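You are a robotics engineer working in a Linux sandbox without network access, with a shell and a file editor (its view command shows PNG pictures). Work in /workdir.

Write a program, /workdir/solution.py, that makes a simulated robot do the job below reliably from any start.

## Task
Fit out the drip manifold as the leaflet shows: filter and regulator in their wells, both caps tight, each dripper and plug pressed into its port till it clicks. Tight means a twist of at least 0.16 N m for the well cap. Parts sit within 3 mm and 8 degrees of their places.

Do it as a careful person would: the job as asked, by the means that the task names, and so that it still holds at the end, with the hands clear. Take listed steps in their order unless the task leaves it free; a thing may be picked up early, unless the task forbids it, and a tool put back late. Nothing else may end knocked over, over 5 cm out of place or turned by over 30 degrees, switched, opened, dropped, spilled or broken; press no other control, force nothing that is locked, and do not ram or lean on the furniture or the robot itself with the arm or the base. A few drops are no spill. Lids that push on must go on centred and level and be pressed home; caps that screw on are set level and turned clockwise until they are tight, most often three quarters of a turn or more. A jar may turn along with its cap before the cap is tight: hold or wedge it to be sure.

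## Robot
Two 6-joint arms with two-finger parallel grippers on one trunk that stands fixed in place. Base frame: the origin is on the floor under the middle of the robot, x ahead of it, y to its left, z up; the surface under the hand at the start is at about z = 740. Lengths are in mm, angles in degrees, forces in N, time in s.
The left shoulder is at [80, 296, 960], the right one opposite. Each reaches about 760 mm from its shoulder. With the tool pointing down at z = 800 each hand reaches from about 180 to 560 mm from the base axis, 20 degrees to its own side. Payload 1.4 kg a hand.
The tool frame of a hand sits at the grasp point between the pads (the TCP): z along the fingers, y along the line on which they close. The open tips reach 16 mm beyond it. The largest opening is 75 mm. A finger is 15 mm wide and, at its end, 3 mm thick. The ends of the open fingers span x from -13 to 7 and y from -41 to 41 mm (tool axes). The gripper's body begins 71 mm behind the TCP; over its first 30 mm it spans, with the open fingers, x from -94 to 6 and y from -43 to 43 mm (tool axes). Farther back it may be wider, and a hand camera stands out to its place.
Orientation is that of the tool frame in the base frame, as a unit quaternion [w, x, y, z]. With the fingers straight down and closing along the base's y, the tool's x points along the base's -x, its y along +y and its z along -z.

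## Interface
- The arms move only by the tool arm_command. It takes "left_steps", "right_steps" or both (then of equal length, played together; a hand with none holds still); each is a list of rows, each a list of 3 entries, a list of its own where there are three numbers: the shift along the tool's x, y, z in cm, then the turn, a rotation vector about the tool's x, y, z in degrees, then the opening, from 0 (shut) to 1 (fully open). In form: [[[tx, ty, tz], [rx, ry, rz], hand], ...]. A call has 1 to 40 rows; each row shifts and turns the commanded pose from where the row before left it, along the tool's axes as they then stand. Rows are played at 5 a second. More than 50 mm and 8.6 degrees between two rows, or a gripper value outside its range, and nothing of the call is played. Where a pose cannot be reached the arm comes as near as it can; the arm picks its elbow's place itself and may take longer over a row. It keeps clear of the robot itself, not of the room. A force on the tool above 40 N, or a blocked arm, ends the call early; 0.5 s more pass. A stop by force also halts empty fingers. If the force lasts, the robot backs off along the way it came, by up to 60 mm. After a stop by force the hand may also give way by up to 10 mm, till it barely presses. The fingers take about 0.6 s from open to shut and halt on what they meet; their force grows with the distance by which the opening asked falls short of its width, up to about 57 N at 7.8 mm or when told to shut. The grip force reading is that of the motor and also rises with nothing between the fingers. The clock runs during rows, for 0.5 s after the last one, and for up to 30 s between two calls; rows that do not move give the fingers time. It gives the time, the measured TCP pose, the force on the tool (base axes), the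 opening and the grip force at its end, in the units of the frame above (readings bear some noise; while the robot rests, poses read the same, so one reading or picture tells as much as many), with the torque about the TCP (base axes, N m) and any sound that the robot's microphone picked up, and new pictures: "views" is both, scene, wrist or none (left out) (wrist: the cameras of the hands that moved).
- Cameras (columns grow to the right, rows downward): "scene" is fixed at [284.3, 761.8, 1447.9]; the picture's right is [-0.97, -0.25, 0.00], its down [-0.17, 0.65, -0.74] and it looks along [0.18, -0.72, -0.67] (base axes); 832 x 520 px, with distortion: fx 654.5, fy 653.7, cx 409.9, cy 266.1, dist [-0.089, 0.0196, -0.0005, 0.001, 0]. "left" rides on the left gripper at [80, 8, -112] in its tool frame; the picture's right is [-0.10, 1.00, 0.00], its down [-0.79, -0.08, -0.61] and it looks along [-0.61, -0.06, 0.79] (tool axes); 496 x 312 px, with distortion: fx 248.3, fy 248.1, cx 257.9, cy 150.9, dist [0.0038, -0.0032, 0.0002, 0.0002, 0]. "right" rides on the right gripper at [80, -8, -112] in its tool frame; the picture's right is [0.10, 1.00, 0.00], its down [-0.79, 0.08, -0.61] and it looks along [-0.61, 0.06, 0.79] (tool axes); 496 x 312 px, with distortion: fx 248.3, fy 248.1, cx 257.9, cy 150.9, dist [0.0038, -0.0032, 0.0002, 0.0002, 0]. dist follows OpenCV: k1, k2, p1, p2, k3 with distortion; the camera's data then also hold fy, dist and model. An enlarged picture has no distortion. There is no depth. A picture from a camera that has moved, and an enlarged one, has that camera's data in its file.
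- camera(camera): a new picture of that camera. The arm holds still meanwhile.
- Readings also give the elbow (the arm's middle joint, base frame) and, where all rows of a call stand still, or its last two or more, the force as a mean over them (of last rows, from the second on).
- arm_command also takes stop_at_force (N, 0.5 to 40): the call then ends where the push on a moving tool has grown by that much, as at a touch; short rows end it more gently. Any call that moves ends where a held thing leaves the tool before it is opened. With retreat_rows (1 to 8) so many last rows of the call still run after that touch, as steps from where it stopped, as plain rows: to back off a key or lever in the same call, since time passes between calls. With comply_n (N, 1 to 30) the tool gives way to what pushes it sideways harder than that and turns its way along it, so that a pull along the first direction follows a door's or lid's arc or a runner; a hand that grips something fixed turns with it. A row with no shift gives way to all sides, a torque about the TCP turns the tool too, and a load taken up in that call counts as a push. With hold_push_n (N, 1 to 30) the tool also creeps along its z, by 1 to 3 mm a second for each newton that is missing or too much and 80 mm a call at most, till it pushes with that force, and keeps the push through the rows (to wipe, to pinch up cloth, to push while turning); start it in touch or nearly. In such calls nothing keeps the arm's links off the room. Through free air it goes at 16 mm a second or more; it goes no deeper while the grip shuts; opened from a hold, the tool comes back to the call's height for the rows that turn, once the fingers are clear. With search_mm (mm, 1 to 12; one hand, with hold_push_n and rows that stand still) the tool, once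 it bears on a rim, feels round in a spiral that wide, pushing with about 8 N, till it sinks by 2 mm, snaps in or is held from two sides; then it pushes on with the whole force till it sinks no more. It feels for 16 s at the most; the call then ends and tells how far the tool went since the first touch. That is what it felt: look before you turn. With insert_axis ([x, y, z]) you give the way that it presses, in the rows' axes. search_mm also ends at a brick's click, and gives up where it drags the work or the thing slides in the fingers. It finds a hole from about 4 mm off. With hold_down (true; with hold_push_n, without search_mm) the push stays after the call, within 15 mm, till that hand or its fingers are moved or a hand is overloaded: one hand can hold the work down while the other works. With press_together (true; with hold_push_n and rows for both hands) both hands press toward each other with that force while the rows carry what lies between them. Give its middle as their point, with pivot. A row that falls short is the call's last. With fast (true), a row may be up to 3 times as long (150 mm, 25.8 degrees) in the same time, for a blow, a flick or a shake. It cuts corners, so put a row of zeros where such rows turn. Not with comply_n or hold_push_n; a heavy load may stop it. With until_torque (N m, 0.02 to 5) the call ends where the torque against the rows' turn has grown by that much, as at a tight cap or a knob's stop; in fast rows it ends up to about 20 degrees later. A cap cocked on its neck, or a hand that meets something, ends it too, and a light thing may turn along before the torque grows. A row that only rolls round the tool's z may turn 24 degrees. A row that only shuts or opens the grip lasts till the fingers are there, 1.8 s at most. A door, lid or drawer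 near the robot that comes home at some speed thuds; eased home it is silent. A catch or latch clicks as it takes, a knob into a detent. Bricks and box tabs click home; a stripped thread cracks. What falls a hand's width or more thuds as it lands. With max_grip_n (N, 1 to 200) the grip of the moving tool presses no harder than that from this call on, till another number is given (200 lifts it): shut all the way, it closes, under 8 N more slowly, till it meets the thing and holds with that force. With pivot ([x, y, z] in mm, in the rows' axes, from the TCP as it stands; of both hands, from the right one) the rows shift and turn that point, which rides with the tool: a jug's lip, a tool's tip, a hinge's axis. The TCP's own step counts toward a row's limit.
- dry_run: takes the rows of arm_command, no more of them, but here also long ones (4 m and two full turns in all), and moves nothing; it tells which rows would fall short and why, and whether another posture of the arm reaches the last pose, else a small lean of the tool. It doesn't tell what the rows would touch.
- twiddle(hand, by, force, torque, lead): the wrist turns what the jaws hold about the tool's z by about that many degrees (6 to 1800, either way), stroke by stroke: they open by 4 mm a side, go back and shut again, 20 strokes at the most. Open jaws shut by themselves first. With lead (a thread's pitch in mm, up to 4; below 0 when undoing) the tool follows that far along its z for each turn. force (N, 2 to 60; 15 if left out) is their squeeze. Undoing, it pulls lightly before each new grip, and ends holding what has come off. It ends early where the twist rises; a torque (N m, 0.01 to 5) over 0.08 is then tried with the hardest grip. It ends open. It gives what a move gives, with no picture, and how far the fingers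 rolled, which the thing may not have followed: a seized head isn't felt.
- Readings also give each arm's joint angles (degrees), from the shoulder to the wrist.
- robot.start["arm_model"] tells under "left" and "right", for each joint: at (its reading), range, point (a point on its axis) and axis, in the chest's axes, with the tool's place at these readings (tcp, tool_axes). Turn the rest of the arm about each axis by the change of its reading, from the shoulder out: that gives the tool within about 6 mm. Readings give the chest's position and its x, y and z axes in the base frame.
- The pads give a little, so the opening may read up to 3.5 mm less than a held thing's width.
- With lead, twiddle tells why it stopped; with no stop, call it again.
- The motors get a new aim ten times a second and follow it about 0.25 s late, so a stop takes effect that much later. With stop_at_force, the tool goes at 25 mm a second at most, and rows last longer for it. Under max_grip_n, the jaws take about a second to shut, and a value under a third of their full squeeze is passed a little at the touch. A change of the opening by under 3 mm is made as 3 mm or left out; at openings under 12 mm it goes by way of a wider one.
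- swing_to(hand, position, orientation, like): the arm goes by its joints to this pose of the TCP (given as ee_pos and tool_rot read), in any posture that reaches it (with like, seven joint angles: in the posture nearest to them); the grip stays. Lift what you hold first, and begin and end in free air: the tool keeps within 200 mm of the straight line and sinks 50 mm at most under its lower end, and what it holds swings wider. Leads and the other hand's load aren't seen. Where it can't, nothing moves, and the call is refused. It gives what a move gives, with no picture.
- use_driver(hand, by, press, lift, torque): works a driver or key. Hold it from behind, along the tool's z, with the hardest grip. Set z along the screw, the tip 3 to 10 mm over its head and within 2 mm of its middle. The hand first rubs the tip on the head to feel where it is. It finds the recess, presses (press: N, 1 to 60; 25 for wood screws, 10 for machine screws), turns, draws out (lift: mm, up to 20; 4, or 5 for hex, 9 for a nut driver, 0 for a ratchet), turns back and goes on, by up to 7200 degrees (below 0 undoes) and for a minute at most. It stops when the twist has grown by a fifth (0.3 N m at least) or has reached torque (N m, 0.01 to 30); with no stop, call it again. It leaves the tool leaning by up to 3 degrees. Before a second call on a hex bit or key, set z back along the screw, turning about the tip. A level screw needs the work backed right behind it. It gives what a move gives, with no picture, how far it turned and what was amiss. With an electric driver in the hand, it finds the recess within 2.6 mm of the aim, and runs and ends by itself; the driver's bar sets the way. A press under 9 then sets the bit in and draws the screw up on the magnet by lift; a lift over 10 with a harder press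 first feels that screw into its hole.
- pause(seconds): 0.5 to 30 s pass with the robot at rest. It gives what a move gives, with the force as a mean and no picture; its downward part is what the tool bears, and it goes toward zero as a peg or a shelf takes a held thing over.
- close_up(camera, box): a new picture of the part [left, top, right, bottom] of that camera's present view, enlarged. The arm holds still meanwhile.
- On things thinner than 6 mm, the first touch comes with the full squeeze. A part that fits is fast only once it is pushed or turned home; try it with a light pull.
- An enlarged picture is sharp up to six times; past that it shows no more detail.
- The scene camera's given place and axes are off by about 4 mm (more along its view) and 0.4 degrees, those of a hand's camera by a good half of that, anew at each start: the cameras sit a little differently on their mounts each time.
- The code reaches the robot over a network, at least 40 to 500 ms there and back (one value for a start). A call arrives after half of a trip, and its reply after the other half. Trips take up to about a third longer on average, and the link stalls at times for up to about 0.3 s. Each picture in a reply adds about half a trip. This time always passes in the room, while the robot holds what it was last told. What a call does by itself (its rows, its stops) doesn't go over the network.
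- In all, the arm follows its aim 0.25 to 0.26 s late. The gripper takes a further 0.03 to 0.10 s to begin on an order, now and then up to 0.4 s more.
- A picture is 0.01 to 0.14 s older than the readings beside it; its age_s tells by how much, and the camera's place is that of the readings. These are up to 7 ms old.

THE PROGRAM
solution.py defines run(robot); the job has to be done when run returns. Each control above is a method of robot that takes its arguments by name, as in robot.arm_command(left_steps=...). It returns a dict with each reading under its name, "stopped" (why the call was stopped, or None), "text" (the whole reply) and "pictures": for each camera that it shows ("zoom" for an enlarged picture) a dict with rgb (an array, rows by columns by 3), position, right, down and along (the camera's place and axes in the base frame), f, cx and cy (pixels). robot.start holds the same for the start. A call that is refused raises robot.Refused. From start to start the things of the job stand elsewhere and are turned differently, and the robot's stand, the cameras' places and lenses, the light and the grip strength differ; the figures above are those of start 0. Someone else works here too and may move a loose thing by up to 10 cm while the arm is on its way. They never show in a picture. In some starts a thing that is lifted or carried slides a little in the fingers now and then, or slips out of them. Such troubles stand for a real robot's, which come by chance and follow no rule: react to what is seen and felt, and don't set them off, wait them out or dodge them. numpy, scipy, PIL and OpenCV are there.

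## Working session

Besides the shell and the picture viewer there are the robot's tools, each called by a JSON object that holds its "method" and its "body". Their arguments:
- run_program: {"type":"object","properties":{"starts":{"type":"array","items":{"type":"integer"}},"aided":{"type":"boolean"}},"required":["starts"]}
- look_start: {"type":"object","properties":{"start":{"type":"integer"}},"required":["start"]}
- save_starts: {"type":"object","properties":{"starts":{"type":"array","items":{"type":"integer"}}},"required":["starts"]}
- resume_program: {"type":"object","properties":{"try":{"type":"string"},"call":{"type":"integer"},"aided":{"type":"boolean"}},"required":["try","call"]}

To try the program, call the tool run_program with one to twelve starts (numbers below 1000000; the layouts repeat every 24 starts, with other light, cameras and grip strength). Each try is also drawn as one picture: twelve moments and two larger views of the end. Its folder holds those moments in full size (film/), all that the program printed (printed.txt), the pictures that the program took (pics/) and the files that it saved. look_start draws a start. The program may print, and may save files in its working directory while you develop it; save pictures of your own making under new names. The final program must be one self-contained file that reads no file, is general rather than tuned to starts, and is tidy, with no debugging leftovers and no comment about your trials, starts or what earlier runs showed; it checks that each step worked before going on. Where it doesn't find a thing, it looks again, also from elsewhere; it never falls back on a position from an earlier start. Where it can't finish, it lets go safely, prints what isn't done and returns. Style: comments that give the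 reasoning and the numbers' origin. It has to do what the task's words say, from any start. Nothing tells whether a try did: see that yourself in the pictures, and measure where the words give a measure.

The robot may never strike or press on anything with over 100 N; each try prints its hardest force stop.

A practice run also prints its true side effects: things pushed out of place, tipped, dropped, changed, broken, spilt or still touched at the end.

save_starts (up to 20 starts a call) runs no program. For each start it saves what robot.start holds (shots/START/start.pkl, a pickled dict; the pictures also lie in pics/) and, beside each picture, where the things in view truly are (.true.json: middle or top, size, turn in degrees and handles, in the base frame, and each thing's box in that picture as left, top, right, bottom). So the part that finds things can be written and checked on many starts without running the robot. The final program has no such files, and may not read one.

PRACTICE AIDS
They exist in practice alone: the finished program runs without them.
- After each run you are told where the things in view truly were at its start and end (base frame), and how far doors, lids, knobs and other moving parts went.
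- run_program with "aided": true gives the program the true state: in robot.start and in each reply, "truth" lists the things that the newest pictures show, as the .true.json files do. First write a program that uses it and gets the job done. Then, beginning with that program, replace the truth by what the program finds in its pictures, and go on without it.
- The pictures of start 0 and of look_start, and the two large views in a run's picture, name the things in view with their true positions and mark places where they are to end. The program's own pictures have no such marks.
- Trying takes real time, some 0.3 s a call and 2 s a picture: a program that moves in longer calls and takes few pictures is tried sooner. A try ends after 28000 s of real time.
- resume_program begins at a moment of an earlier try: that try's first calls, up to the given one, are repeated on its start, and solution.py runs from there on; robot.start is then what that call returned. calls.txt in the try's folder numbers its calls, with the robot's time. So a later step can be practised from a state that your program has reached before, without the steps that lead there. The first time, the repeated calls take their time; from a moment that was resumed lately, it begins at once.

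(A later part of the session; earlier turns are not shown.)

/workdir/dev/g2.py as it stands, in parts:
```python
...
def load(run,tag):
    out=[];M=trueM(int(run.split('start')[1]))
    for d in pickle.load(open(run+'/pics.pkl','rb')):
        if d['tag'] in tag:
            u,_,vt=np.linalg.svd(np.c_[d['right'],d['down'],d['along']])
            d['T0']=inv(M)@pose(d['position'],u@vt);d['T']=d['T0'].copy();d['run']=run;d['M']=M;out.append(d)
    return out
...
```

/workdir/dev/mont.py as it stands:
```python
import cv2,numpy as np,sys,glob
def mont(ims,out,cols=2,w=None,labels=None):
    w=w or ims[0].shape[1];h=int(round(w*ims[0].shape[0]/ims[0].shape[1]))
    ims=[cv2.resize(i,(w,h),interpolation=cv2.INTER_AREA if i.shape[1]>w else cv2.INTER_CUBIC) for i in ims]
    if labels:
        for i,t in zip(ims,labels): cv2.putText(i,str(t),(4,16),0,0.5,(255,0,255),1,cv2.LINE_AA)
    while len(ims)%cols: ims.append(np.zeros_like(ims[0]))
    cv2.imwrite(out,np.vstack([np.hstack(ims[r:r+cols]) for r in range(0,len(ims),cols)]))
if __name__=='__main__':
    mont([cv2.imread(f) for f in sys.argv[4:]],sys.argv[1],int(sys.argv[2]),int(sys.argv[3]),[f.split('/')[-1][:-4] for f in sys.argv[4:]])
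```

```bash
cd /workdir && cat src/10_geometry.py src/20_solids.py src/30_things.py src/40_vision.py
```

```text
import cv2
import numpy as np
from scipy.spatial import ConvexHull
from scipy.spatial.transform import Rotation


# --------------------------------------------------------------------------------------
# Geometry. Poses are 4 x 4 matrices, lengths mm, angles degrees.
# --------------------------------------------------------------------------------------

UP = np.array([0.0, 0.0, 1.0])


def rot(x=0.0, y=0.0, z=0.0):
    """Rotation matrix of a rotation vector."""
    return cv2.Rodrigues(np.radians([x, y, z]))[0]


def rotvec(matrix):
    return np.degrees(Rotation.from_matrix(matrix[:3, :3]).as_rotvec())


def pose(position=(0, 0, 0), rotation=np.eye(3)):
    out = np.eye(4)
    out[:3, :3], out[:3, 3] = rotation, position
    return out


def inv(frame):
    return pose(-frame[:3, :3].T @ frame[:3, 3], frame[:3, :3].T)


def apply(frame, points):
    return np.asarray(points, float) @ frame[:3, :3].T + frame[:3, 3]


def about(point, rotation):
    """The motion that turns about a point."""
    return pose(point - rotation @ point, rotation)


def raised(frame, height):
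    return pose(height * UP) @ frame


def norm(vectors):
    return np.linalg.norm(vectors, axis=-1)


def unit(vectors):
    return vectors / np.maximum(norm(vectors), 1e-9)[..., None]


def heading(vector):
    return np.degrees(np.arctan2(vector[1], vector[0]))


def angle(a, b):
    return np.degrees(np.arccos(np.clip(unit(a) @ unit(b), -1, 1)))


def align(a, b):
    """The smallest rotation that takes direction a to direction b."""
    axis = np.cross(a, b)
    if norm(axis) < 1e-9:
        axis = np.cross(a, [0.6, 0.8, 0.0])
    return rot(*(unit(axis) * angle(a, b)))


def blend(a, b, share):
    """The pose that share of the straight way from a to b."""
    turn = rotvec(b[:3, :3] @ a[:3, :3].T)
    return pose(a[:3, 3] + share * (b[:3, 3] - a[:3, 3]), rot(*(share * turn)) @ a[:3, :3])


# --------------------------------------------------------------------------------------
# Solids. Each can be hit by rays (to draw it and to tell what it hides) and can list
# points on the edges that it shows to an eye.
# --------------------------------------------------------------------------------------

class Lathe:
    """A solid of revolution about z. The profile runs from the foot's middle round the
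    outside to the top's middle as (radius, height, paint of the band that ends there)."""

    def __init__(self, profile, place=np.eye(4)):
        self.place = place
        self.r, self.z = np.array([p[:2] for p in profile], float).T
        self.paint = np.array([p[2] for p in profile[1:]])

    def hit(self, eye, rays):
        """Distance along each ray to the surface (inf for a miss), and the paint there."""
        r0, z0, dr, dz = self.r[:-1], self.z[:-1], np.diff(self.r), np.diff(self.z)
        flat = dz == 0
        slope = dr / np.where(flat, 1, dz)
        at_eye, rise = r0 + slope * (eye[2] - z0), rays[:, 2:] + 1e-12
        across, toward = (rays[:, :2] ** 2).sum(1)[:, None], (rays[:, :2] @ eye[:2])[:, None]
        a, b = across - (slope * rise) ** 2, toward - at_eye * slope * rise
        c = eye[:2] @ eye[:2] - at_eye ** 2
        best = np.full(a.shape, np.inf)
        with np.errstate(invalid="ignore", divide="ignore"):
            root = np.sqrt(b * b - a * c)
            for sign in (1, -1):
                t = np.where(flat, (z0 - eye[2]) / rise, (sign * root - b) / a)
                radius = np.sqrt(eye[:2] @ eye[:2] + 2 * t * toward + t * t * across)
                along = np.where(flat, (radius - r0) / dr, (eye[2] + t * rise - z0) / dz)
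                best = np.where((along >= 0) & (along <= 1) & (t > 0) & (t < best), t, best)
        return best.min(1), self.paint[best.argmin(1)]

    def edges(self, eye, gap):
        """Points and tangents, a gap apart, on the rims and the outline."""
        points, tangents = [], []
        for r, z in zip(self.r[1:-1], self.z[1:-1]):
            turn = np.linspace(0, 2 * np.pi, max(6, int(2 * np.pi * r / gap)), endpoint=False)
            cos, sin = np.cos(turn), np.sin(turn)
            points.append(np.c_[r * cos, r * sin, np.full(len(turn), z)])
            tangents.append(np.c_[-sin, cos, 0 * turn])
        for r0, z0, dr, dz in zip(self.r, self.z, np.diff(self.r), np.diff(self.z)):
            cos = (r0 + dr / dz * (eye[2] - z0)) / max(norm(eye[:2]), 1e-6) if dz else 2
            count = int(round(abs(dz) / gap))
            if abs(cos) < 1 and count:
                share = (np.arange(count)[:, None] + 0.5) / count
                for side in (1, -1):
                    out = rot(z=heading(eye) + side * np.degrees(np.arccos(cos)))[:, 0]
                    points.append((r0 + share * dr) * out + (z0 + share * dz) * UP)
                    tangents.append(np.tile(unit(dr * out + dz * UP), (count, 1)))
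        return np.vstack(points), np.vstack(tangents)

    def bounds(self):
        """Middle and half sizes of the box round it."""
        return (UP * (self.z.min() + self.z.max()) / 2,
                np.array([self.r.max(), self.r.max(), np.ptp(self.z) / 2]))

    def distance(self, points):
        """Distance to the cylinder round it, below zero inside."""
        middle, half = self.bounds()
        return box_distance(np.c_[norm(points[:, :2]), points[:, 2] - middle[2]], half[1:])


class Slab:
    """A box between two corners, its edges rounded by a radius."""

    def __init__(self, low, high, paint, rounding=0.0):
        self.place = pose(np.add(low, high) / 2)
        self.half, self.paint, self.rounding = np.subtract(high, low) / 2, paint, rounding

    def _cross(self, eye, rays, half):
        ends = (np.array([-half, half])[:, None] - eye) / (rays + 1e-12)
        near, far = ends.min(0).max(1), ends.max(0).min(1)
        return np.where((near <= far) & (near > 0), near, np.inf)

    def hit(self, eye, rays):
        return self._cross(eye, rays, self.half - 0.3 * self.rounding), np.full(len(rays), self.paint)

    def edges(self, eye, gap):
        core, points, tangents = self.half - self.rounding, [], []
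        for axis in range(3):
            count = int(round(core[axis] / gap))
            for signs in ((1, 1), (1, -1), (-1, 1), (-1, -1)):
                line = np.tile(np.insert(np.array(signs, float), axis, 0), (count, 1))
                line[:, axis] = (2 * np.arange(count) + 1) / max(count, 1) - 1
                points.append(line * core)
                tangents.append(np.tile(np.eye(3)[axis], (count, 1)))
        points, tangents = np.vstack(points), np.vstack(tangents)
        if not self.rounding:
            return points, tangents
        # A rounded edge shows only as outline: where it bulges away from both of its faces.
        out = unit(np.cross(tangents, points - eye))
        out *= np.sign((out * points).sum(1))[:, None]
        shown = (out * points >= -1e-9).all(1)
        return (points + self.rounding * out)[shown], tangents[shown]

    def bounds(self):
        return np.zeros(3), self.half

    def distance(self, points):
        return box_distance(points, self.half)


class Hull:
    """The convex solid round some corners."""

    def __init__(self, corners, paint):
        self.place, self.paint, self.hull = np.eye(4), paint, ConvexHull(corners)
        self.normals, self.offsets = self.hull.equations[:, :3], self.hull.equations[:, 3]

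    def hit(self, eye, rays):
        slope = rays @ self.normals.T + 1e-12
        t = -(self.normals @ eye + self.offsets) / slope
        near, far = np.where(slope < 0, t, 0).max(1), np.where(slope > 0, t, np.inf).min(1)
        return np.where(near <= far, near, np.inf), np.full(len(rays), self.paint)

    def edges(self, eye, gap):
        """The outline: where a face turned to the eye meets one turned away."""
        facing = self.normals @ eye + self.offsets > 0
        points, tangents = [np.zeros((0, 3))], [np.zeros((0, 3))]
        for face, corner in np.argwhere(facing[:, None] & ~facing[self.hull.neighbors]):
            a, b = self.hull.points[np.delete(self.hull.simplices[face], corner)]
            count = max(1, int(norm(b - a) / gap))
            points.append(a + (np.arange(count)[:, None] + 0.5) / count * (b - a))
            tangents.append(np.tile(unit(b - a), (count, 1)))
        return np.vstack(points), np.vstack(tangents)

    def bounds(self):
        low, high = self.hull.min_bound, self.hull.max_bound
        return (low + high) / 2, (high - low) / 2

    def distance(self, points):
        return (points @ self.normals.T + self.offsets).max(1)


def box_distance(points, half):
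    beyond = np.abs(points) - half
    return norm(np.maximum(beyond, 0)) + np.minimum(beyond.max(1), 0)


class Body:
    """Solids at their poses in a common frame."""

    def __init__(self, solids=(), place=np.eye(4)):
        self.pieces = [(solid, place @ solid.place) for solid in solids]

    def __add__(self, other):
        both = Body()
        both.pieces = self.pieces + other.pieces
        return both

    def moved(self, motion):
        there = Body()
        there.pieces = [(solid, motion @ place) for solid, place in self.pieces]
        return there

    def hit(self, eye, rays):
        depth, paint = np.full(len(rays), np.inf), np.full(len(rays), -1)
        for solid, place in self.pieces:
            middle, half = solid.bounds()
            to_middle = apply(place, middle) - eye
            near = np.flatnonzero(to_middle @ to_middle - (rays @ to_middle) ** 2 < half @ half)
            if len(near):
                t, colour = solid.hit(apply(inv(place), eye), rays[near] @ place[:3, :3])
                nearer = t < depth[near]
                depth[near[nearer]], paint[near[nearer]] = t[nearer], colour[nearer]
        return depth, paint

    def hides(self, eye, points):
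        return self.hit(eye, unit(points - eye))[0] < norm(points - eye) - 0.3

    def edges(self, eye, gap):
        """The edge points that the body itself doesn't hide, with their tangents."""
        points, tangents = [], []
        for solid, place in self.pieces:
            p, t = solid.edges(apply(inv(place), eye), gap)
            points.append(apply(place, p))
            tangents.append(t @ place[:3, :3].T)
        points, tangents = np.vstack(points), np.vstack(tangents)
        shown = ~self.hides(eye, points)
        return points[shown], tangents[shown]

    def distance(self, points):
        least = np.full(len(points), np.inf)
        for solid, place in self.pieces:
            least = np.minimum(least, solid.distance(apply(inv(place), points)))
        return least


# --------------------------------------------------------------------------------------
# The things of the job. Their sizes are measured from enlarged pictures.
# --------------------------------------------------------------------------------------

# A colour is taken relative to the bench's, which cancels the light and the camera's cast,
# as (log of brightness, red - green, green - blue), the last two as shares of the sum.
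# Each paint has a mean and a spread; brightness spreads widely because of shading.
BENCH, BOARD, LABEL, BLOCK, DARK, SIDE, BLACK, WHITE, MESH, TEAL, YELLOW, RED, GREEN, BLUE = range(14)
PAINT_MEAN, PAINT_SPREAD = np.array([
    [(0.00, 0.000, 0.000), (0.30, 0.010, 0.012)],
    [(-0.20, 0.086, 0.050), (0.35, 0.016, 0.016)],
    [(0.33, -0.003, -0.026), (0.25, 0.012, 0.012)],
    [(0.10, 0.039, 0.052), (0.35, 0.012, 0.014)],
    [(-0.70, -0.022, -0.055), (0.30, 0.016, 0.020)],
    [(-1.00, -0.018, -0.050), (0.35, 0.020, 0.024)],
    [(-1.50, -0.012, -0.035), (0.50, 0.025, 0.030)],
    [(0.35, -0.013, -0.036), (0.30, 0.010, 0.012)],
    [(-0.45, -0.020, -0.050), (0.40, 0.014, 0.016)],
    [(-0.35, -0.210, -0.075), (0.45, 0.050, 0.025)],
    [(-0.05, 0.067, 0.250), (0.45, 0.025, 0.055)],
    [(-0.45, 0.270, 0.000), (0.45, 0.075, 0.025)],
    [(-0.45, -0.200, 0.138), (0.45, 0.060, 0.045)],
    [(-0.35, -0.087, -0.230), (0.45, 0.028, 0.055)]], np.float32).transpose(1, 0, 2)

BENCH_Z = 740.0

P=dict(bx=71.7,by0=-179.6,by1=179.5,bz=12,hx=41.3,hy0=-173.3,hy1=1.3,hz=35.8,px=26,py=-20,pp=44,pz=49.4,pr=8.85,pc=4.0,ph=3.4,pd=1,
 wF=118,wR=45,wz=65.3,nr=16.5,sz=53.2,sr=20.9,fr=12.65,rr=10.65,lx0=-62.6,lx1=-49.45,ll=19.05,fx0=49.45,fx1=62.6,Lx0=-48.55,Lx1=-35.4,Ll=25.05,kx=10,ky=-280)
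def manifold_solids(P=P):
    g=lambda k:P[k];S=[Slab([-g('bx'),g('by0'),-1],[g('bx'),g('by1'),g('bz')],BOARD,1.5),Slab([-g('hx'),g('hy0'),g('bz')-2],[g('hx'),g('hy1'),g('hz')],DARK,4)]
    port=[(0,g('hz'),1),(g('pr'),g('hz'),SIDE),(g('pr'),g('pz'),SIDE),(g('pc'),g('pz'),DARK),(g('ph'),g('pz')-g('pd'),DARK),(g('ph'),g('hz')+1,BLACK),(0,g('hz')+1,BLACK)]
    for i in range(4):
        y=g('py')-i*g('pp')
        for s in (1,-1): S.append(Lathe(port,pose([s*g('px'),y,0])))
        S.append(Slab([g('lx0'),y-g('ll'),g('bz')-1.5],[g('lx1'),y+g('ll'),g('bz')+.1],LABEL))
        S.append(Slab([g('fx0'),y-g('ll'),g('bz')-1.5],[g('fx1'),y+g('ll'),g('bz')+.1],LABEL))
    for y,r in ((g('wF'),g('fr')),(g('wR'),g('rr'))):
        S.append(Lathe([(0,g('bz'),1),(g('sr'),g('bz'),SIDE),(g('sr'),g('sz'),SIDE),(g('nr'),g('sz'),DARK),(g('nr'),g('wz'),SIDE),(r,g('wz'),DARK),(r,30,BLACK),(0,30,BLACK)],pose([0,y,0])))
        S.append(Slab([g('Lx0'),y-g('Ll'),g('bz')-1.5],[g('Lx1'),y+g('Ll'),g('bz')+.1],LABEL))
    return S
MANIFOLD=manifold_solids()
PIPE=[Lathe([(0,0,DARK),(10,0,DARK),(10,158,DARK),(15,158,YELLOW),(15,176,YELLOW),(0,176,YELLOW)],pose([0,0,26],rot(x=-90)))]
DRIPPER_BLOCK=[Slab([-78,-324,0],[98,-236,18],BLOCK)]
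F=dict(x0=-3,x1=6,tip=16,t0=2.5,t1=21,t2=24,sx=-55,x2=6)
def fingers(width,F=F):
    """The two wedge-shaped fingers in the tool frame, from (x, z, thickness) of their corners."""
    corners = [(F['x0'], F['tip'], F['t0']), (F['x1'], F['tip'], F['t0']), (F['x2'], -48, F['t1']), (F['x2'], -71, F['t2']), (F['sx'], -53, 18), (-62, -71, 24)]
    return [Hull([(x, side * (width / 2 + out * thick), z) for x, z, thick in corners for out in (0, 1)], SIDE)
            for side in (1, -1)]


GRIPPER_BODY = [Slab((-94, -66, -100), (8, 66, -62), SIDE)]


# --------------------------------------------------------------------------------------
# Vision: a model is laid on a picture first by its colours, then exactly by its edges.
# --------------------------------------------------------------------------------------

def camera_pose(picture):
    u, _, v = np.linalg.svd(np.c_[picture["right"], picture["down"], picture["along"]])
    return pose(picture["position"], u @ v)


def colour_features(rgb):
    total = rgb.sum(-1) + 0.15      # the constant keeps the grain in black from reading as colour
    return np.stack([np.log(total / 3), (rgb[..., 0] - rgb[..., 1]) / total,
                     (rgb[..., 1] - rgb[..., 2]) / total], -1)


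class View:
    """A picture without distortion, the pose of its camera and what stands in front of it."""

    def __init__(self, picture, place, bench_colour, cover=Body()):
        self.rgb = cv2.GaussianBlur((picture["rgb"] / bench_colour).astype(np.float32), (0, 0), 0.7)
        self.f, self.centre = picture["f"], np.array([picture["cx"], picture["cy"]])
        self.size = np.array(self.rgb.shape[1::-1])
        self.place, self.cover, self._chances = place, cover, None

    @property
    def eye(self):
        return self.place[:3, 3]

    @property
    def chances(self):
        """For each pixel, the chance of each paint."""
        if self._chances is None:
            off = (colour_features(self.rgb)[:, :, None] - PAINT_MEAN) / PAINT_SPREAD
            like = (1 + (off * off).sum(-1) / 8) ** -5.5
            # Paints that look alike stand in for each other.
            for group in ([DARK, SIDE, BLACK, MESH], [WHITE, LABEL]):
                like[..., group] = like[..., group].max(-1, keepdims=True)
            total = np.delete(like, [SIDE, BLACK, MESH, LABEL], -1).sum(-1, keepdims=True)
            self._chances = like / (total + 2e-3)       # the constant is "none of them"
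        return self._chances

    def project(self, points):
        local = apply(inv(self.place), points)
        return self.centre + self.f * local[..., :2] / np.maximum(local[..., 2:], 1.0)

    def rays(self, pixels):
        return unit(np.c_[(pixels - self.centre) / self.f, np.ones(len(pixels))]) @ self.place[:3, :3].T

    def scale(self, point):
        """Pixels to the millimetre at a point."""
        return self.f / np.maximum(apply(inv(self.place), point)[..., 2], 1.0)

    def shows(self, points, margin=3):
        pixels = self.project(points)
        inside = ((pixels > margin) & (pixels < self.size - 1 - margin)).all(1)
        return inside & ~self.cover.hides(np.zeros(3), apply(inv(self.place), points))

    def grid(self, stride):
        u, v = np.meshgrid(np.arange(0, self.size[0], stride), np.arange(0, self.size[1], stride))
        return np.c_[u.ravel(), v.ravel()], u.shape

    def sample(self, image, pixels):
        return cv2.remap(image, pixels.astype(np.float32), None, cv2.INTER_LINEAR,
                         borderMode=cv2.BORDER_REPLICATE)


class Freedom:
    """How far a body may be from where it is thought to be: spreads along the base's axes
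    and about them through a pivot. A fit's unknowns are multiples of these."""

    def __init__(self, pivot, shift, turn):
        self.pivot, self.spread = np.array(pivot), np.r_[np.ones(3) * shift, np.ones(3) * turn]

    def motion(self, amounts):
        step = amounts * self.spread
        return pose(step[:3]) @ about(self.pivot, rot(*step[3:]))


def fit_colours(view, body, freedom, others=Body()):
    """The motion that best lays a large body's paints on the picture: a seeded random search
    that narrows round its best draws."""
    pixels, shape = view.grid(view.size[0] // 120)
    rays = view.rays(pixels)
    depth, paint = body.hit(view.eye, rays)
    on = np.isfinite(depth)
    # A band of bench round the outline keeps the body from shrinking into a patch of its colour.
    near = cv2.erode(np.where(on, depth, 1e6).reshape(shape).astype(np.float32), np.ones((5, 5))).ravel()
    depth, paint = np.where(on, depth, near), np.where(on, paint, BENCH)
    covered = np.isfinite(view.cover.hit(np.zeros(3), rays @ view.place[:3, :3])[0])
    use = np.flatnonzero((depth < 1e5) & ~covered & (others.hit(view.eye, rays)[0] > depth))
    if len(use) < 30:
        return np.eye(4)
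    random = np.random.default_rng(0)
    use = random.permutation(use)[:700]
    points, paint = view.eye + depth[use, None] * rays[use], paint[use]
    covered = cv2.resize(covered.reshape(shape).astype(np.uint8), tuple(view.size)) > 0
    gains = np.pad(np.where(covered[..., None], 0.5, view.chances), ((1, 1), (1, 1), (0, 0)), constant_values=0.5)
    mean, scatter = np.zeros(6), np.eye(6)
    for blur in np.geomspace(6, 1, 12):
        soft = cv2.blur(gains, (2 * int(blur) + 1,) * 2)
        draws = random.multivariate_normal(mean, scatter, 300)
        at = view.project(np.array([apply(freedom.motion(draw), points) for draw in draws]))
        at = np.clip(at + 1.5, 0, view.size + 1).astype(int)
        score = soft[at[..., 1], at[..., 0], paint].mean(1) - 0.002 * (draws ** 2).sum(1)
        best = draws[np.argsort(-score)[:30]]
        mean, scatter = best.mean(0), (best - mean).T @ (best - mean) / len(best)
    return freedom.motion(mean)


def edge_model(view, body, others, gap):
    """The body's edge points that the picture shows, their tangents, and the change of colour
    to be expected across each (zero where the same paint lies on both sides)."""
    points, tangents = body.edges(view.eye, gap)
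    shown = view.shows(points) & ~others.hides(view.eye, points)
    points, tangents = points[shown], tangents[shown]
    pixels, normals = edge_normals(view, points, tangents)
    whole = body + others + view.cover.moved(view.place)
    ahead, behind = (np.maximum(whole.hit(view.eye, view.rays(pixels + side * normals))[1], BENCH)
                     for side in (1.5, -1.5))
    return points, tangents, (PAINT_MEAN[ahead] - PAINT_MEAN[behind]) * EDGE_WEIGHTS


# Shading changes brightness but not hue, so a step in hue counts for more.
EDGE_WEIGHTS = np.array([1.0, 7.0, 7.0], np.float32)


def edge_normals(view, points, tangents):
    pixels = view.project(points)
    along = unit(view.project(points + 0.05 * tangents) - pixels)
    return pixels, np.c_[-along[:, 1], along[:, 0]]


def find_edges(view, pixels, normals, change, reach):
    """How far along each normal the picture has the expected edge, and how clear it is (0 to 1)."""
    steps, rows = np.arange(-np.ceil(reach) - 2.5, np.ceil(reach) + 2.6, 0.5), np.arange(len(pixels))
    line, along = pixels[:, None] + steps[:, None] * normals[:, None], normals[:, None, ::-1] * [1, -1]
    rgb = np.mean([view.sample(view.rgb, line + aside * along) for aside in (-1.5, 0, 1.5)], axis=0)
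    features = colour_features(rgb) * EDGE_WEIGHTS
    seen = features[:, 6:] - features[:, :-6]
    known = norm(change)[:, None] > 0
    agree = (unit(seen) * unit(change)[:, None]).sum(-1)
    clear = np.where(known, norm(seen) * np.maximum(agree, 0) ** 2, 0.6 * norm(seen))
    clear = clear / (clear + np.maximum(0.12, 0.3 * norm(change))[:, None])
    # The edge itself lies where the plain colour changes fastest.
    slope = norm(rgb[:, 2:] - rgb[:, :-2])
    before, here, after = slope[:, 1:-3], slope[:, 2:-2], slope[:, 3:-1]
    steps = steps[3:-3]
    clear = clear * ((here >= before) & (here > after))
    best = (clear * np.exp(-0.7 * (steps / reach) ** 2)).argmax(1)
    bend = np.minimum((before - 2 * here + after)[rows, best], -1e-9)
    return steps[best] + np.clip(0.25 * (before - after)[rows, best] / bend, -0.3, 0.3), clear[rows, best]


def fit_edges(views, body, freedom, others=Body(), reach=2.0, gap=1.5, start=np.eye(4)):
    """Move a body till its edges lie on those of the pictures, seeking them up to `reach` mm
    off. Gives the motion and the share of its edges between two paints that were found."""
    amounts = np.r_[apply(start, freedom.pivot) - freedom.pivot, rotvec(start)] / freedom.spread
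    found = expected = 0
    for step, share in enumerate((1, 1, 0.7, 0.5, 0.35, 0.25, 0.15, 0.15)):
        motion = freedom.motion(amounts)
        if step in (0, 3, 6):
            models = [edge_model(view, body.moved(motion), others, gap) for view in views]
            back = inv(motion)
        matrix, pull, found, expected = np.eye(6), -amounts, 0, 0
        for view, (points, tangents, change) in zip(views, models):
            if len(points) < 5:
                continue
            points, tangents = apply(motion @ back, points), tangents @ (motion @ back)[:3, :3].T
            pixels, normals = edge_normals(view, points, tangents)
            scale = np.median(view.scale(points))
            span = max(2.0, share * reach * scale)
            off, clear = find_edges(view, pixels, normals, change, span)
            rest = apply(inv(motion), points)
            slopes = np.stack([((view.project(apply(freedom.motion(amounts + 1e-3 * e), rest)) - pixels)
                                * normals).sum(1) / 1e-3 for e in np.eye(6)], 1)
            weight = clear ** 2 / (1 + (off / (0.4 * span)) ** 2) ** 2
            matrix, pull = matrix + slopes.T @ (weight[:, None] * slopes), pull + slopes.T @ (weight * off)
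            strong = norm(change) > 0.35
            found += (strong & (clear > 0.3) & (abs(off) < max(1.0, 0.35 * scale))).sum()
            expected += strong.sum()
        amounts = amounts + np.linalg.solve(matrix, pull)
    return freedom.motion(amounts), found / (expected + 10)
```

```bash
cd /workdir && cat dev/lib0.py dev/common.py dev/bundle.py dev/e4.py
```

```text
import numpy as np, pickle, cv2, time
from scipy.spatial.transform import Rotation as Ro
np.set_printoptions(precision=2,suppress=True,linewidth=170)
def rot(v): return Ro.from_rotvec(np.radians(np.asarray(v,float))).as_matrix()
def rotvec(R): return np.degrees(Ro.from_matrix(R).as_rotvec())
def quat_R(w): return Ro.from_quat([w[1],w[2],w[3],w[0]]).as_matrix()
DOWN=np.diag([-1.,1,-1])
def tool(az,tilt=0,roll=0):
    return rot([0,0,az])@rot([0,-tilt,0])@DOWN@rot([0,0,roll])
BASE={'left':np.array([60,300,960.]),'right':np.array([60,-300,960.])}
FORE=np.hypot(245,60); FA=np.degrees(np.arctan2(60,245))
def ik(hand,p,R):
    """own convention: yaw (ccw), shoulder, elbow, pitch, wrist yaw (0 = in plane), roll"""
    W=p-166.3*R[:,2]-44*R[:,0]-BASE[hand]
    a=np.degrees(np.arctan2(W[1],W[0]))
    L=rot([0,0,-a])@R; z=L[:,2]
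    pitch=np.degrees(np.arctan2(-z[0],-z[2]))
    q5=np.degrees(np.arcsin(np.clip(z[1],-1,1)))
    M=(rot([0,pitch,0])@rot([q5,0,0])@DOWN).T@L
    q6=np.degrees(np.arctan2(M[1,0],M[0,0]))
    r=np.hypot(W[0],W[1])-20+74*np.sin(np.radians(pitch)); h=W[2]+74*np.cos(np.radians(pitch))
    d=np.hypot(r,h)
    c=(264**2+d*d-FORE**2)/(2*264*d)
    if abs(c)>1: return None
    q2=np.degrees(np.arctan2(r,h)-np.arccos(c))
    e=np.array([r-264*np.sin(np.radians(q2)),h-264*np.cos(np.radians(q2))])
    q3=np.degrees(np.arctan2(e[0],e[1]))%360+FA-q2
    return np.array([a,q2,q3,180+pitch-q2-q3,q5,q6])
def frames(hand,q):
    R=rot([0,0,q[0]]);p=BASE[hand].copy();out=[(p,R[:,2])]
    p=p+R@[20,0,0];out.append((p,R[:,1]));R=R@rot([0,q[1],0])
    p=p+R@[0,0,264];out.append((p,R[:,1]));R=R@rot([0,q[2]-90,0])
    p=p+R@[245,0,60];out.append((p,R[:,1]));R=R@rot([0,q[3]-90,0])
    p=p+R@[0,0,-74];out.append((p,R[:,0]));R=R@rot([q[4],0,0])@DOWN
    out.append((p,R[:,2]));R=R@rot([0,0,q[5]])
    return p+R@[44,0,166.3],R,out
def ownq(hand,j):
    s=-1 if hand=='left' else 1
    return np.array([s*j[0],j[1],j[3],j[4],-s*(j[5]-90),s*j[6]])
LOG=[]
class Arm:
    def __init__(s,robot,hand):
        s.robot=robot;s.hand=hand;s.read(robot.start);s.cp=s.p.copy();s.cR=s.R.copy();s.open=min(1,s.r[hand+'_width']/75)
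    def read(s,r):
        s.r=r;h=s.hand
        s.p=np.array(r[h+'_ee_pos']);s.R=quat_R(r[h+'_tool_rot']);s.q=ownq(h,r[h+'_joint angles']);s.f=np.array(r[h+'_force']);s.w=r[h+'_width']
    def rows(s,p,R,step=40,turn=8):
        n=int(max(1,np.ceil(np.linalg.norm(p-s.cp)/step),np.ceil(np.linalg.norm(rotvec(s.cR.T@R))/turn)))
        dp=(p-s.cp)/n;dv=rotvec(s.cR.T@R)/n;rows=[]
        for i in range(n):
            rows.append([(s.cR.T@dp/10).tolist(),dv.tolist(),s.open]);s.cp=s.cp+dp;s.cR=s.cR@rot(dv)
        return rows
    def still(s,n=1): return [[[0,0,0],[0,0,0],s.open]]*n
    def play(s,rows,quiet=False,**k):
        r=s.robot.arm_command(**{s.hand+'_steps':rows},**k);s.read(r)
        LOG.append(dict(hand=s.hand,cp=s.cp.copy(),cR=s.cR.copy(),r={a:b for a,b in r.items() if a!='pictures'}))
        if not quiet: print('%s t%.1f cmd'%(s.hand[0],r['time']),s.cp,'err',s.p-s.cp,rotvec(s.R@s.cR.T),'F',s.f,'w',s.w,r['stopped'] or '')
        return r
    def go(s,p,R=None,step=40,turn=8,wait=0,**k):
        return s.play(s.rows(np.array(p,float),s.cR if R is None else R,step,turn)+s.still(wait),**k)
def save(): pickle.dump(LOG,open('log.pkl','wb'))
PICS=[]
def snap(robot,cam,box=None,arm=None,tag=''):
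    if box is None: r=robot.camera(camera=cam);p=r['pictures'][cam]
    else: r=robot.close_up(camera=cam,box=[int(b) for b in box]);p=r['pictures']['zoom']
    d=dict(p);d['cam']=cam;d['tag']=tag
    if arm is not None: d.update(p=arm.p,R=arm.R,q=arm.q,w=arm.w,cp=arm.cp.copy(),cR=arm.cR.copy())
    d['truth']=r.get('truth')
    PICS.append(d);return d
def savepics(): pickle.dump(PICS,open('pics.pkl','wb'))
def proj(p,X):
    d=np.atleast_2d(X)-p['position'];z=d@p['along'];x=d@p['right']/z;y=d@p['down']/z
    if 'dist' in p:
        k=p['dist'];r=x*x+y*y;g=1+k[0]*r+k[1]*r*r
        x,y=x*g+2*k[2]*x*y+k[3]*(r+2*x*x),y*g+k[2]*(r+2*y*y)+2*k[3]*x*y
    return np.c_[p['cx']+p['f']*x,p['cy']+p.get('fy',p['f'])*y]
def zoom_at(robot,cam,pic,X,w,**k):
    u=proj(pic,X)[0];H,W=pic['rgb'].shape[:2];h=w*H/W
    l=np.clip(u[0]-w/2,0,W-w);t=np.clip(u[1]-h/2,0,H-h)
    return snap(robot,cam,[l,t,l+w,t+h],**k)
LO=np.array([-140,-88,2,-88,-88,-118.]);HI=np.array([140,118,175,88,88,118.])
def ok(q,m=4): return q is not None and (q>LO+m).all() and (q<HI-m).all() and q[2]>25
def jrows(a,q,step=5):
    q0=ik(a.hand,a.cp,a.cR);n=int(max(1,np.ceil(np.abs(q-q0).max()/step)));rows=[]
    for i in range(1,n+1):
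        p,R,_=frames(a.hand,q0+(q-q0)*i/n);rows+=a.rows(p,R,45,8.3)
    return rows
def jgo(a,p,R,wait=2,**k):
    q=ik(a.hand,np.array(p,float),R)
    if not ok(q): return None
    rows=jrows(a,q)+a.still(wait)
    for i in range(0,len(rows),40): r=a.play(rows[i:i+40],**k)
    return r
def quiet():
    import sys
    sys.stdout=open('out.txt','w',buffering=1)
def extra(r): return [x for x in r['text'].split('\n') if not x.startswith(('left_','right_','chest','time')) and 'joints allow' not in x]
import pickle,json,glob,sys,time,os
for _f in sorted(glob.glob('/workdir/src/[0-9]*.py')): exec(compile(open(_f).read(),_f,'exec'))
from mont import mont
np.set_printoptions(precision=2,suppress=True,linewidth=170)
def things(s):
    T={}
    for c in ('scene','left','right'):
        for t in json.load(open(f'/workdir/shots/{s%24}/pics/000_{c}.true.json'))['things']: T[(t['name'],tuple(t['centre']))]=t
    return list(T.values())
def trueM(s):
    b=[t for t in things(s) if t['name']=='dripper block'][0]
    return pose(np.array(b['centre'])-[0,0,9],rot(z=b['yaw']+90))@pose(-DRIPPER_BLOCK[0].place[:3,3]*[1,1,0])
def draw(v,B,s=1,gap=1.5,im=None,col=(0,255,0)):
    if im is None: im=cv2.resize(np.clip(v.rgb[:,:,::-1]*[118,135,145],0,255).astype(np.uint8),None,fx=s,fy=s,interpolation=cv2.INTER_CUBIC).copy()
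    if B.pieces:
      X,_=B.edges(v.eye,gap)
      for u in v.project(X):
        if abs(u).max()<3000: cv2.circle(im,tuple((((u+.5)*s-.5)*16).astype(int)),9,col,-1,cv2.LINE_AA,4)
    return im
from common import *
def alledges(B,eye,gap):
    P=[];T=[]
    for s,pl in B.pieces:
        p,t=s.edges(apply(inv(pl),eye),gap);P.append(apply(pl,p));T.append(t@pl[:3,:3].T)
    return np.vstack(P),np.vstack(T)
def bundle(items,P,model,Ls,free=None,psig=1.,gap=1.37,prior=np.full(6,.1)):
    """items: dicts v (View), g (group key), occ(place)->Body; places: group -> 4x4"""
    keys=list(P) if free is None else free;nk=len(keys)
    groups=sorted({d['g'] for d in items});N=nk+6*len(groups)
    for L in Ls:
        H=np.diag(np.r_[np.full(nk,1/psig**2),np.tile(prior,len(groups))]);g=np.zeros(N);rs=[]
        S=model(P);Ss=[model({**P,k:P[k]+1e-4}) for k in keys]
        for d in items:
            v=d['v'];B=Body(S,d['place']);O=d['occ'](d['place']) if 'occ' in d else Body();gp=gap*d.get('gap',1)
            X,T=alledges(B,v.eye,gp);m=v.shows(X);m[m]=~(B+O).hides(v.eye,X[m])
            if m.sum()<5:continue
            u,n=edge_normals(v,X[m],T[m]);W=B+O+v.cover.moved(v.place)
            a,b=(np.maximum(W.hit(v.eye,v.rays(u+s*n))[1],0) for s in(1.5,-1.5))
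            off,c=find_edges(v,u,n,(PAINT_MEAN[a]-PAINT_MEAN[b])*EDGE_WEIGHTS,L)
            w=c**2/(1+(off/(.4*L))**2)**2;J=np.zeros((len(u),nk+6))
            for i,s in enumerate(Ss):
                X2=alledges(Body(s,d['place']),v.eye,gp)[0]
                if len(X2)==len(X): J[:,i]=((v.project(X2[m])-u)*n).sum(1)/1e-4
            fr=Freedom(d['place'][:3,3],1,1)
            for i in range(6): J[:,nk+i]=((v.project(apply(fr.motion(np.eye(6)[i]*1e-3),X[m]))-u)*n).sum(1)/1e-3
            ix=np.r_[:nk,nk+6*groups.index(d['g'])+np.arange(6)]
            H[np.ix_(ix,ix)]+=J.T@(w[:,None]*J);g[ix]+=J.T@(w*off);rs.append(np.sqrt((w*off**2).sum()/max(w.sum(),1e-9)))
        x=np.linalg.solve(H,g)
        for i,k in enumerate(keys): P[k]+=x[i]*1.3
        for d in items: d['place']=Freedom(d['place'][:3,3],1,1).motion(1.3*x[nk+6*groups.index(d['g']):][:6])@d['place']
    print('%.3f'%np.mean(rs),{k:round(float(v),2) for k,v in P.items()})
    return P
def run(robot):
    quiet()
    A={h:Arm(robot,h) for h in ('left','right')}
    def park(h):
        s=1 if h=='left' else -1
        jgo(A[h],BASE[h]+rot([0,0,s*55])@[250,0,0],tool(s*55),quiet=True)
    park('left');park('right')
    rng=np.random.default_rng(0)
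    for h in A:
        a=A[h]
        jgo(a,BASE[h]+[300,0,-90],tool(0),quiet=True)
        for o in (1,.6,.3,0):
            a.open=o;a.play(a.still(4),quiet=True)
            snap(robot,h,[100,60,400,249],arm=a,tag='fing')
        a.open=1
        for t in robot.start['truth']:
            X=np.array(t['centre'])
            if (X[1]>50)!=(h=='left') or 'block' in t['name']:continue
            n=0
            for k in range(3000):
                d=X-BASE[h];az=np.degrees(np.arctan2(d[1],d[0]))
                R=tool(az+rng.uniform(-80,80),rng.uniform(-30,35))
                look=R@rot([0,8,0])@[-.61,0,.79]
                p=X-look*rng.uniform(200,260)-R@[80,0,-112]
                if p[2]<835 or p[0]>570: continue
                q=ik(h,p,R)
                if not ok(q): continue
                q0=ik(h,a.cp,a.cR)
                if min(frames(h,q0+(q-q0)*t)[0][2] for t in np.linspace(0,1,20))<834: continue
                jgo(a,p,R,quiet=True);n+=1
                d=snap(robot,h,[0,0,496,312],arm=a,tag='wide')
                zoom_at(robot,h,d,X,110 if t['size'][2]<32 else 150,arm=a,tag='part')['thing']=t
                if n==3:break
        park(h)
    a=A['right'];a.open=0
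    for tilt in (0,35):
        jgo(a,[430,-380,850],tool(-10,tilt));a.go([430,-380,775],step=15,wait=2)
        for i in range(12):
            r=a.go(a.cp-[0,0,5],step=2.5,wait=2);print('      dq',ik('right',a.cp,a.cR)-a.q,r['right_moment'],extra(r))
            if a.f[2]>25 or r['stopped']:break
        a.go([430,-380,775],step=15,wait=2)
        r=a.go([430,-380,740],step=2.5,stop_at_force=6);print(extra(r),a.p);a.play(a.still(3));print(a.p)
        a.go(a.cp+[0,0,30],step=10,wait=2);print(a.p)
        def sync(p,R):
            w=Ro.from_matrix(R).as_quat();r=robot.swing_to(hand='right',position=list(p),orientation=[w[3],*w[:3]]);a.cp=np.array(p,float);a.cR=R;a.play(a.still(2))
        sync([430,-380,790],tool(-10,tilt));a.go([430,-380,762],step=5,wait=2)
        r=a.play(a.still(15),hold_push_n=20,insert_axis=(a.cR.T@[0,0,-1]).tolist());print(extra(r),a.p);a.play(a.still(3));print(a.p)
        a.go(a.cp+[0,0,40],step=10,wait=2);print(a.p)
        sync([430,-380,850],tool(-10,tilt))
    save();savepics()
```

View /workdir/start0/pics/000_scene.png

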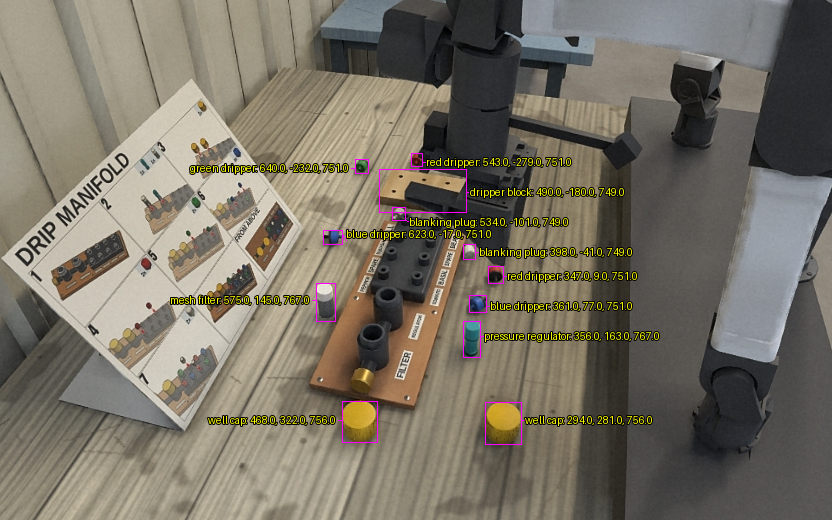

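```bash
cd /workdir && cat dev/g7.py dev/g6.py dev/mont.py; ls v; ls runs/007_start0 runs/003_start4 runs/003_start4/pics | head -60; cat shots/0/pics/000_scene.true.json | head -80
```

```text
from common import *
import lib0
from scipy.optimize import least_squares
S={s:pickle.load(open(f'shots/{s}/start.pkl','rb'))['pictures']['scene'] for s in range(24)}
def tri(obs,world=True):
    f=lambda x:np.concatenate([lib0.proj(S[s],apply(trueM(s),x) if world else x)[0]-[u,v] for s,u,v in obs])
    r=least_squares(f,[200,0,100.] if world else [100,0,800.]);return r.x,r.fun.std()
print('TL',tri([(0,1,259),(1,521,80),(2,99,155),(6,484,61)]))
print('TR',tri([(0,191,79),(1,667,155),(2,243,50),(6,604,138),(4,185,91)]))
print('BR',tri([(0,302,227),(1,571,301),(2,323,166),(6,511,274)]))
print('BL',tri([(0,184,430),(1,456,203),(2,222,306),(6,415,176),(4,135,388)]))
def bp(s,u,v,z,world=True):
    r=least_squares(lambda x:lib0.proj(S[s],apply(trueM(s),[*x,z]) if world else np.r_[x,z])[0]-[u,v],[200,0.]);return r.x
print('stand',bp(0,60,399,0),bp(1,647,277,0))
print('ped FR',tri([(1,343,460),(4,501,172),(5,284,457)],False))
for z in (880,893):print(z,bp(3,477,478,z,False),bp(1,343,460,z,False),bp(1,346,493,z-40,False),bp(0,630,97,z,False))
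print('bench',bp(0,278,68,0),bp(0,5,382,0),bp(4,597,415,0),bp(4,570,510,0),bp(4,665,150,0),bp(4,352,100,0),bp(1,830,385,0))
# ortho mosaics in the manifold frame
ims=[]
xs=np.arange(520,-480,-2.5);ys=np.arange(800,-800,-2.5);G=np.stack([*np.meshgrid(xs,ys,indexing='ij'),np.zeros((len(xs),len(ys)))],-1).reshape(-1,3)
for s in range(24):
    u=lib0.proj(S[s],apply(trueM(s),G)).reshape(len(xs),len(ys),2).astype(np.float32)
    im=cv2.remap(S[s]['rgb'][:,:,::-1].astype(np.float32),u,None,cv2.INTER_LINEAR,borderValue=(np.nan,)*3);ims.append(im)
im=np.nan_to_num(np.nanpercentile(np.array(ims)[:,::1,::1],60,axis=0) if 0 else np.nanmedian(ims,0)).astype(np.uint8)
im=cv2.resize(im,None,fx=2,fy=2)
col={'red':(0,0,255),'gre':(0,200,0),'blu':(255,0,0),'bla':(255,255,255),'mes':(90,90,90),'pre':(200,200,0),'wel':(0,220,255)}
for s in range(24):
    for t in things(s):
        p=apply(inv(trueM(s)),t['centre'])
        if t['name'][:3] in col:cv2.circle(im,(int((800-p[1])/1.25),int((520-p[0])/1.25)),4,col[t['name'][:3]],-1)
cv2.imwrite('v/a.jpg',im)
# leaflet's last panel in all layouts
TL,TR,BL=np.array([298,220,250.]),np.array([298,-160,250.]),np.array([180,220,0.])
from common import *
import lib0
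from scipy.optimize import least_squares
W=pickle.load(open('v/wman.pkl','rb'))
def fkT(h,q): p,R,_=lib0.frames(h,q);return pose(p,R)
def grav(h,q):
    p,R,fr=lib0.frames(h,q);ms=[(1,1.3,(fr[1][0]+fr[2][0])/2),(2,1.,(fr[2][0]+fr[3][0])/2),(3,.45,(fr[3][0]+fr[4][0])/2),(4,.4,fr[4][0]),(5,.7,fr[4][0]+R[:,2]*70)]
    return np.array([sum(m*np.cross(c-fr[j][0],[0,0,-9.81e-3])@fr[j][1] for k,m,c in ms if k>=j) for j in range(6)])
for s in (0,5,12):
  for h in ('left','right'):
    D=[d for d in W if d['s']==s and d['cam']==h and d['tag']=='man']
    for d in D: d['g']=grav(h,d['q']);d['dq']=np.clip((lib0.ik(h,d['cp'],d['cR'])-d['q'])/[.5,1.3,1,.9,.8,.8],-1,1)
    def res(x,mode,raw=False):
        r=[]
        for d in D:
            q=d['q']+x[:6]+(x[12:18]*d['g'] if mode>0 else 0)+(x[18:24]*d['dq'] if mode in(2,4) else 0)+(x[24:30]*np.tanh(d['g']/.03) if mode>=3 else 0)
            T=fkT(h,q)@inv(fkT(h,d['q']))@d['C']@pose(x[6:9],rot(*x[9:12]));Tm=inv(d['m'])@d['C']
            at=apply(inv(d['C']),d['p'])*1.6
            r.append(np.r_[(apply(Tm,at)-apply(T,at))/.7,rotvec(Tm@inv(T))/.2])
        if raw:return np.array(r)*[.7,.7,.7,.2,.2,.2]
        return np.r_[np.ravel(r),x[:6]/3,x[6:9]/2.5,x[9:12]/.3,x[12:]/.3]
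    for mode in range(5):
        x=least_squares(res,np.zeros(30),args=(mode,)).x
        print(s,h,mode,'rms',res(x,mode,True).std(0),*([x[:6],x[6:12]] if mode==0 else [x[:6],x[6:12],'\n       g',x[12:18],'bl',x[18:24],'gs',x[24:]] if mode==4 else []))
import cv2,numpy as np,sys,glob
def mont(ims,out,cols=2,w=None,labels=None):
    w=w or ims[0].shape[1];h=int(round(w*ims[0].shape[0]/ims[0].shape[1]))
    ims=[cv2.resize(i,(w,h),interpolation=cv2.INTER_AREA if i.shape[1]>w else cv2.INTER_CUBIC) for i in ims]
    if labels:
        for i,t in zip(ims,labels): cv2.putText(i,str(t),(4,16),0,0.5,(255,0,255),1,cv2.LINE_AA)
    while len(ims)%cols: ims.append(np.zeros_like(ims[0]))
    cv2.imwrite(out,np.vstack([np.hstack(ims[r:r+cols]) for r in range(0,len(ims),cols)]))
if __name__=='__main__':
    mont([cv2.imread(f) for f in sys.argv[4:]],sys.argv[1],int(sys.argv[2]),int(sys.argv[3]),[f.split('/')[-1][:-4] for f in sys.argv[4:]])
a.jpg
b.jpg
m0.jpg
m1.jpg
sman.pkl
wman.pkl
runs/003_start4:
calls.txt
film
film.png
pics
printed.txt
solution.py

runs/003_start4/pics:
000_left.json
000_left.png
000_right.json
000_right.png
000_scene.json
000_scene.png
001_zoom.json
001_zoom.png
002_zoom.json
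002_zoom.png
003_zoom.json
003_zoom.png
004_zoom.json
004_zoom.png
005_zoom.json
005_zoom.png
006_zoom.json
006_zoom.png
007_zoom.json
007_zoom.png
008_zoom.json
008_zoom.png
009_zoom.json
009_zoom.png
010_zoom.json
010_zoom.png
011_zoom.json
011_zoom.png
012_zoom.json
012_zoom.png
013_zoom.json
013_zoom.png

runs/007_start0:
calls.txt
film
film.png
log.pkl
out.txt
pics
pics.pkl
printed.txt
solution.py
{"time_s": 0.0, "things": [{"name": "mesh filter", "centre": [575.0, 145.0, 767.0], "size": [24.0, 24.0, 55.0], "yaw": -97.0, "tilt": 0, "foot_top_z": [740.0, 795.0], "box": [316, 283, 335, 321]}, {"name": "pressure regulator", "centre": [356.0, 163.0, 767.0], "size": [20.0, 20.0, 55.0], "yaw": 32.0, "tilt": 0, "foot_top_z": [740.0, 795.0], "box": [463, 321, 480, 357]}, {"name": "well cap", "centre": [468.0, 322.0, 756.0], "size": [42.0, 42.0, 32.0], "yaw": -89.0, "tilt": 0, "foot_top_z": [740.0, 772.0], "box": [342, 401, 377, 442]}, {"name": "well cap", "centre": [294.0, 281.0, 756.0], "size": [42.0, 42.0, 32.0], "yaw": -178.0, "tilt": 0, "foot_top_z": [740.0, 772.0], "box": [485, 402, 521, 444]}, {"name": "red dripper", "centre": [347.0, 9.0, 751.0], "size": [22.0, 22.0, 31.0], "yaw": -76.0, "tilt": 90, "foot_top_z": [740.0, 762.0], "box": [488, 266, 503, 283]}, {"name": "blue dripper", "centre": [361.0, 77.0, 751.0], "size": [22.0, 22.0, 31.0], "yaw": 53.0, "tilt": 90, "foot_top_z": [740.0, 762.0], "box": [469, 295, 486, 312]}, {"name": "blanking plug", "centre": [398.0, -41.0, 749.0], "size": [18.0, 18.0, 25.0], "yaw": -164.0, "tilt": 90, "foot_top_z": [736.0, 761.0], "box": [463, 244, 475, 259]}, {"name": "green dripper", "centre": [349.0, -55.0, 751.0], "size": [22.0, 22.0, 31.0], "yaw": 92.0, "tilt": 90, "foot_top_z": [740.0, 762.0]}, {"name": "green dripper", "centre":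 [640.0, -232.0, 751.0], "size": [22.0, 22.0, 31.0], "yaw": 83.0, "tilt": 90, "foot_top_z": [740.0, 762.0], "box": [355, 159, 368, 173]}, {"name": "blanking plug", "centre": [534.0, -101.0, 749.0], "size": [18.0, 18.0, 25.0], "yaw": 73.0, "tilt": 90, "foot_top_z": [740.0, 758.0], "box": [392, 207, 405, 220]}, {"name": "red dripper", "centre": [543.0, -279.0, 751.0], "size": [22.0, 22.0, 31.0], "yaw": 90.0, "tilt": 90, "foot_top_z": [740.0, 762.0], "box": [411, 153, 422, 166]}, {"name": "blue dripper", "centre": [623.0, -17.0, 751.0], "size": [22.0, 22.0, 31.0], "yaw": -165.0, "tilt": 90, "foot_top_z": [740.0, 762.0], "box": [323, 230, 342, 244]}, {"name": "dripper block", "centre": [490.0, -180.0, 749.0], "size": [88.0, 176.0, 18.0], "yaw": -90.0, "tilt": 0, "foot_top_z": [740.0, 758.0], "box": [379, 169, 466, 212]}]}
```

```bash
cd /workdir && export OMP_NUM_THREADS=1 OPENBLAS_NUM_THREADS=1 && rm -f v/a.jpg v/b.jpg && cat > /tmp/t.py <<'E'
import sys;sys.path.insert(0,'dev')
from common import *
P=pickle.load(open('runs/007_start0/pics.pkl','rb'))
D=[d for d in P if d['tag']=='part']
mont([d['rgb'][:,:,::-1].copy() for d in D],'v/a.jpg',6,300,[d['thing']['name'] for d in D])
print(len(D),D[0].keys())
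D=[d for d in P if d['tag']=='fing']
mont([d['rgb'][:,:,::-1].copy() for d in D],'v/b.jpg',4,420,[d['w'] for d in D])
E
python /tmp/t.py
```

```text
36 dict_keys(['position', 'right', 'down', 'along', 'f', 'cx', 'cy', 'age_s', 'rgb', 'cam', 'tag', 'p', 'R', 'q', 'w', 'cp', 'cR', 'truth', 'thing'])
```

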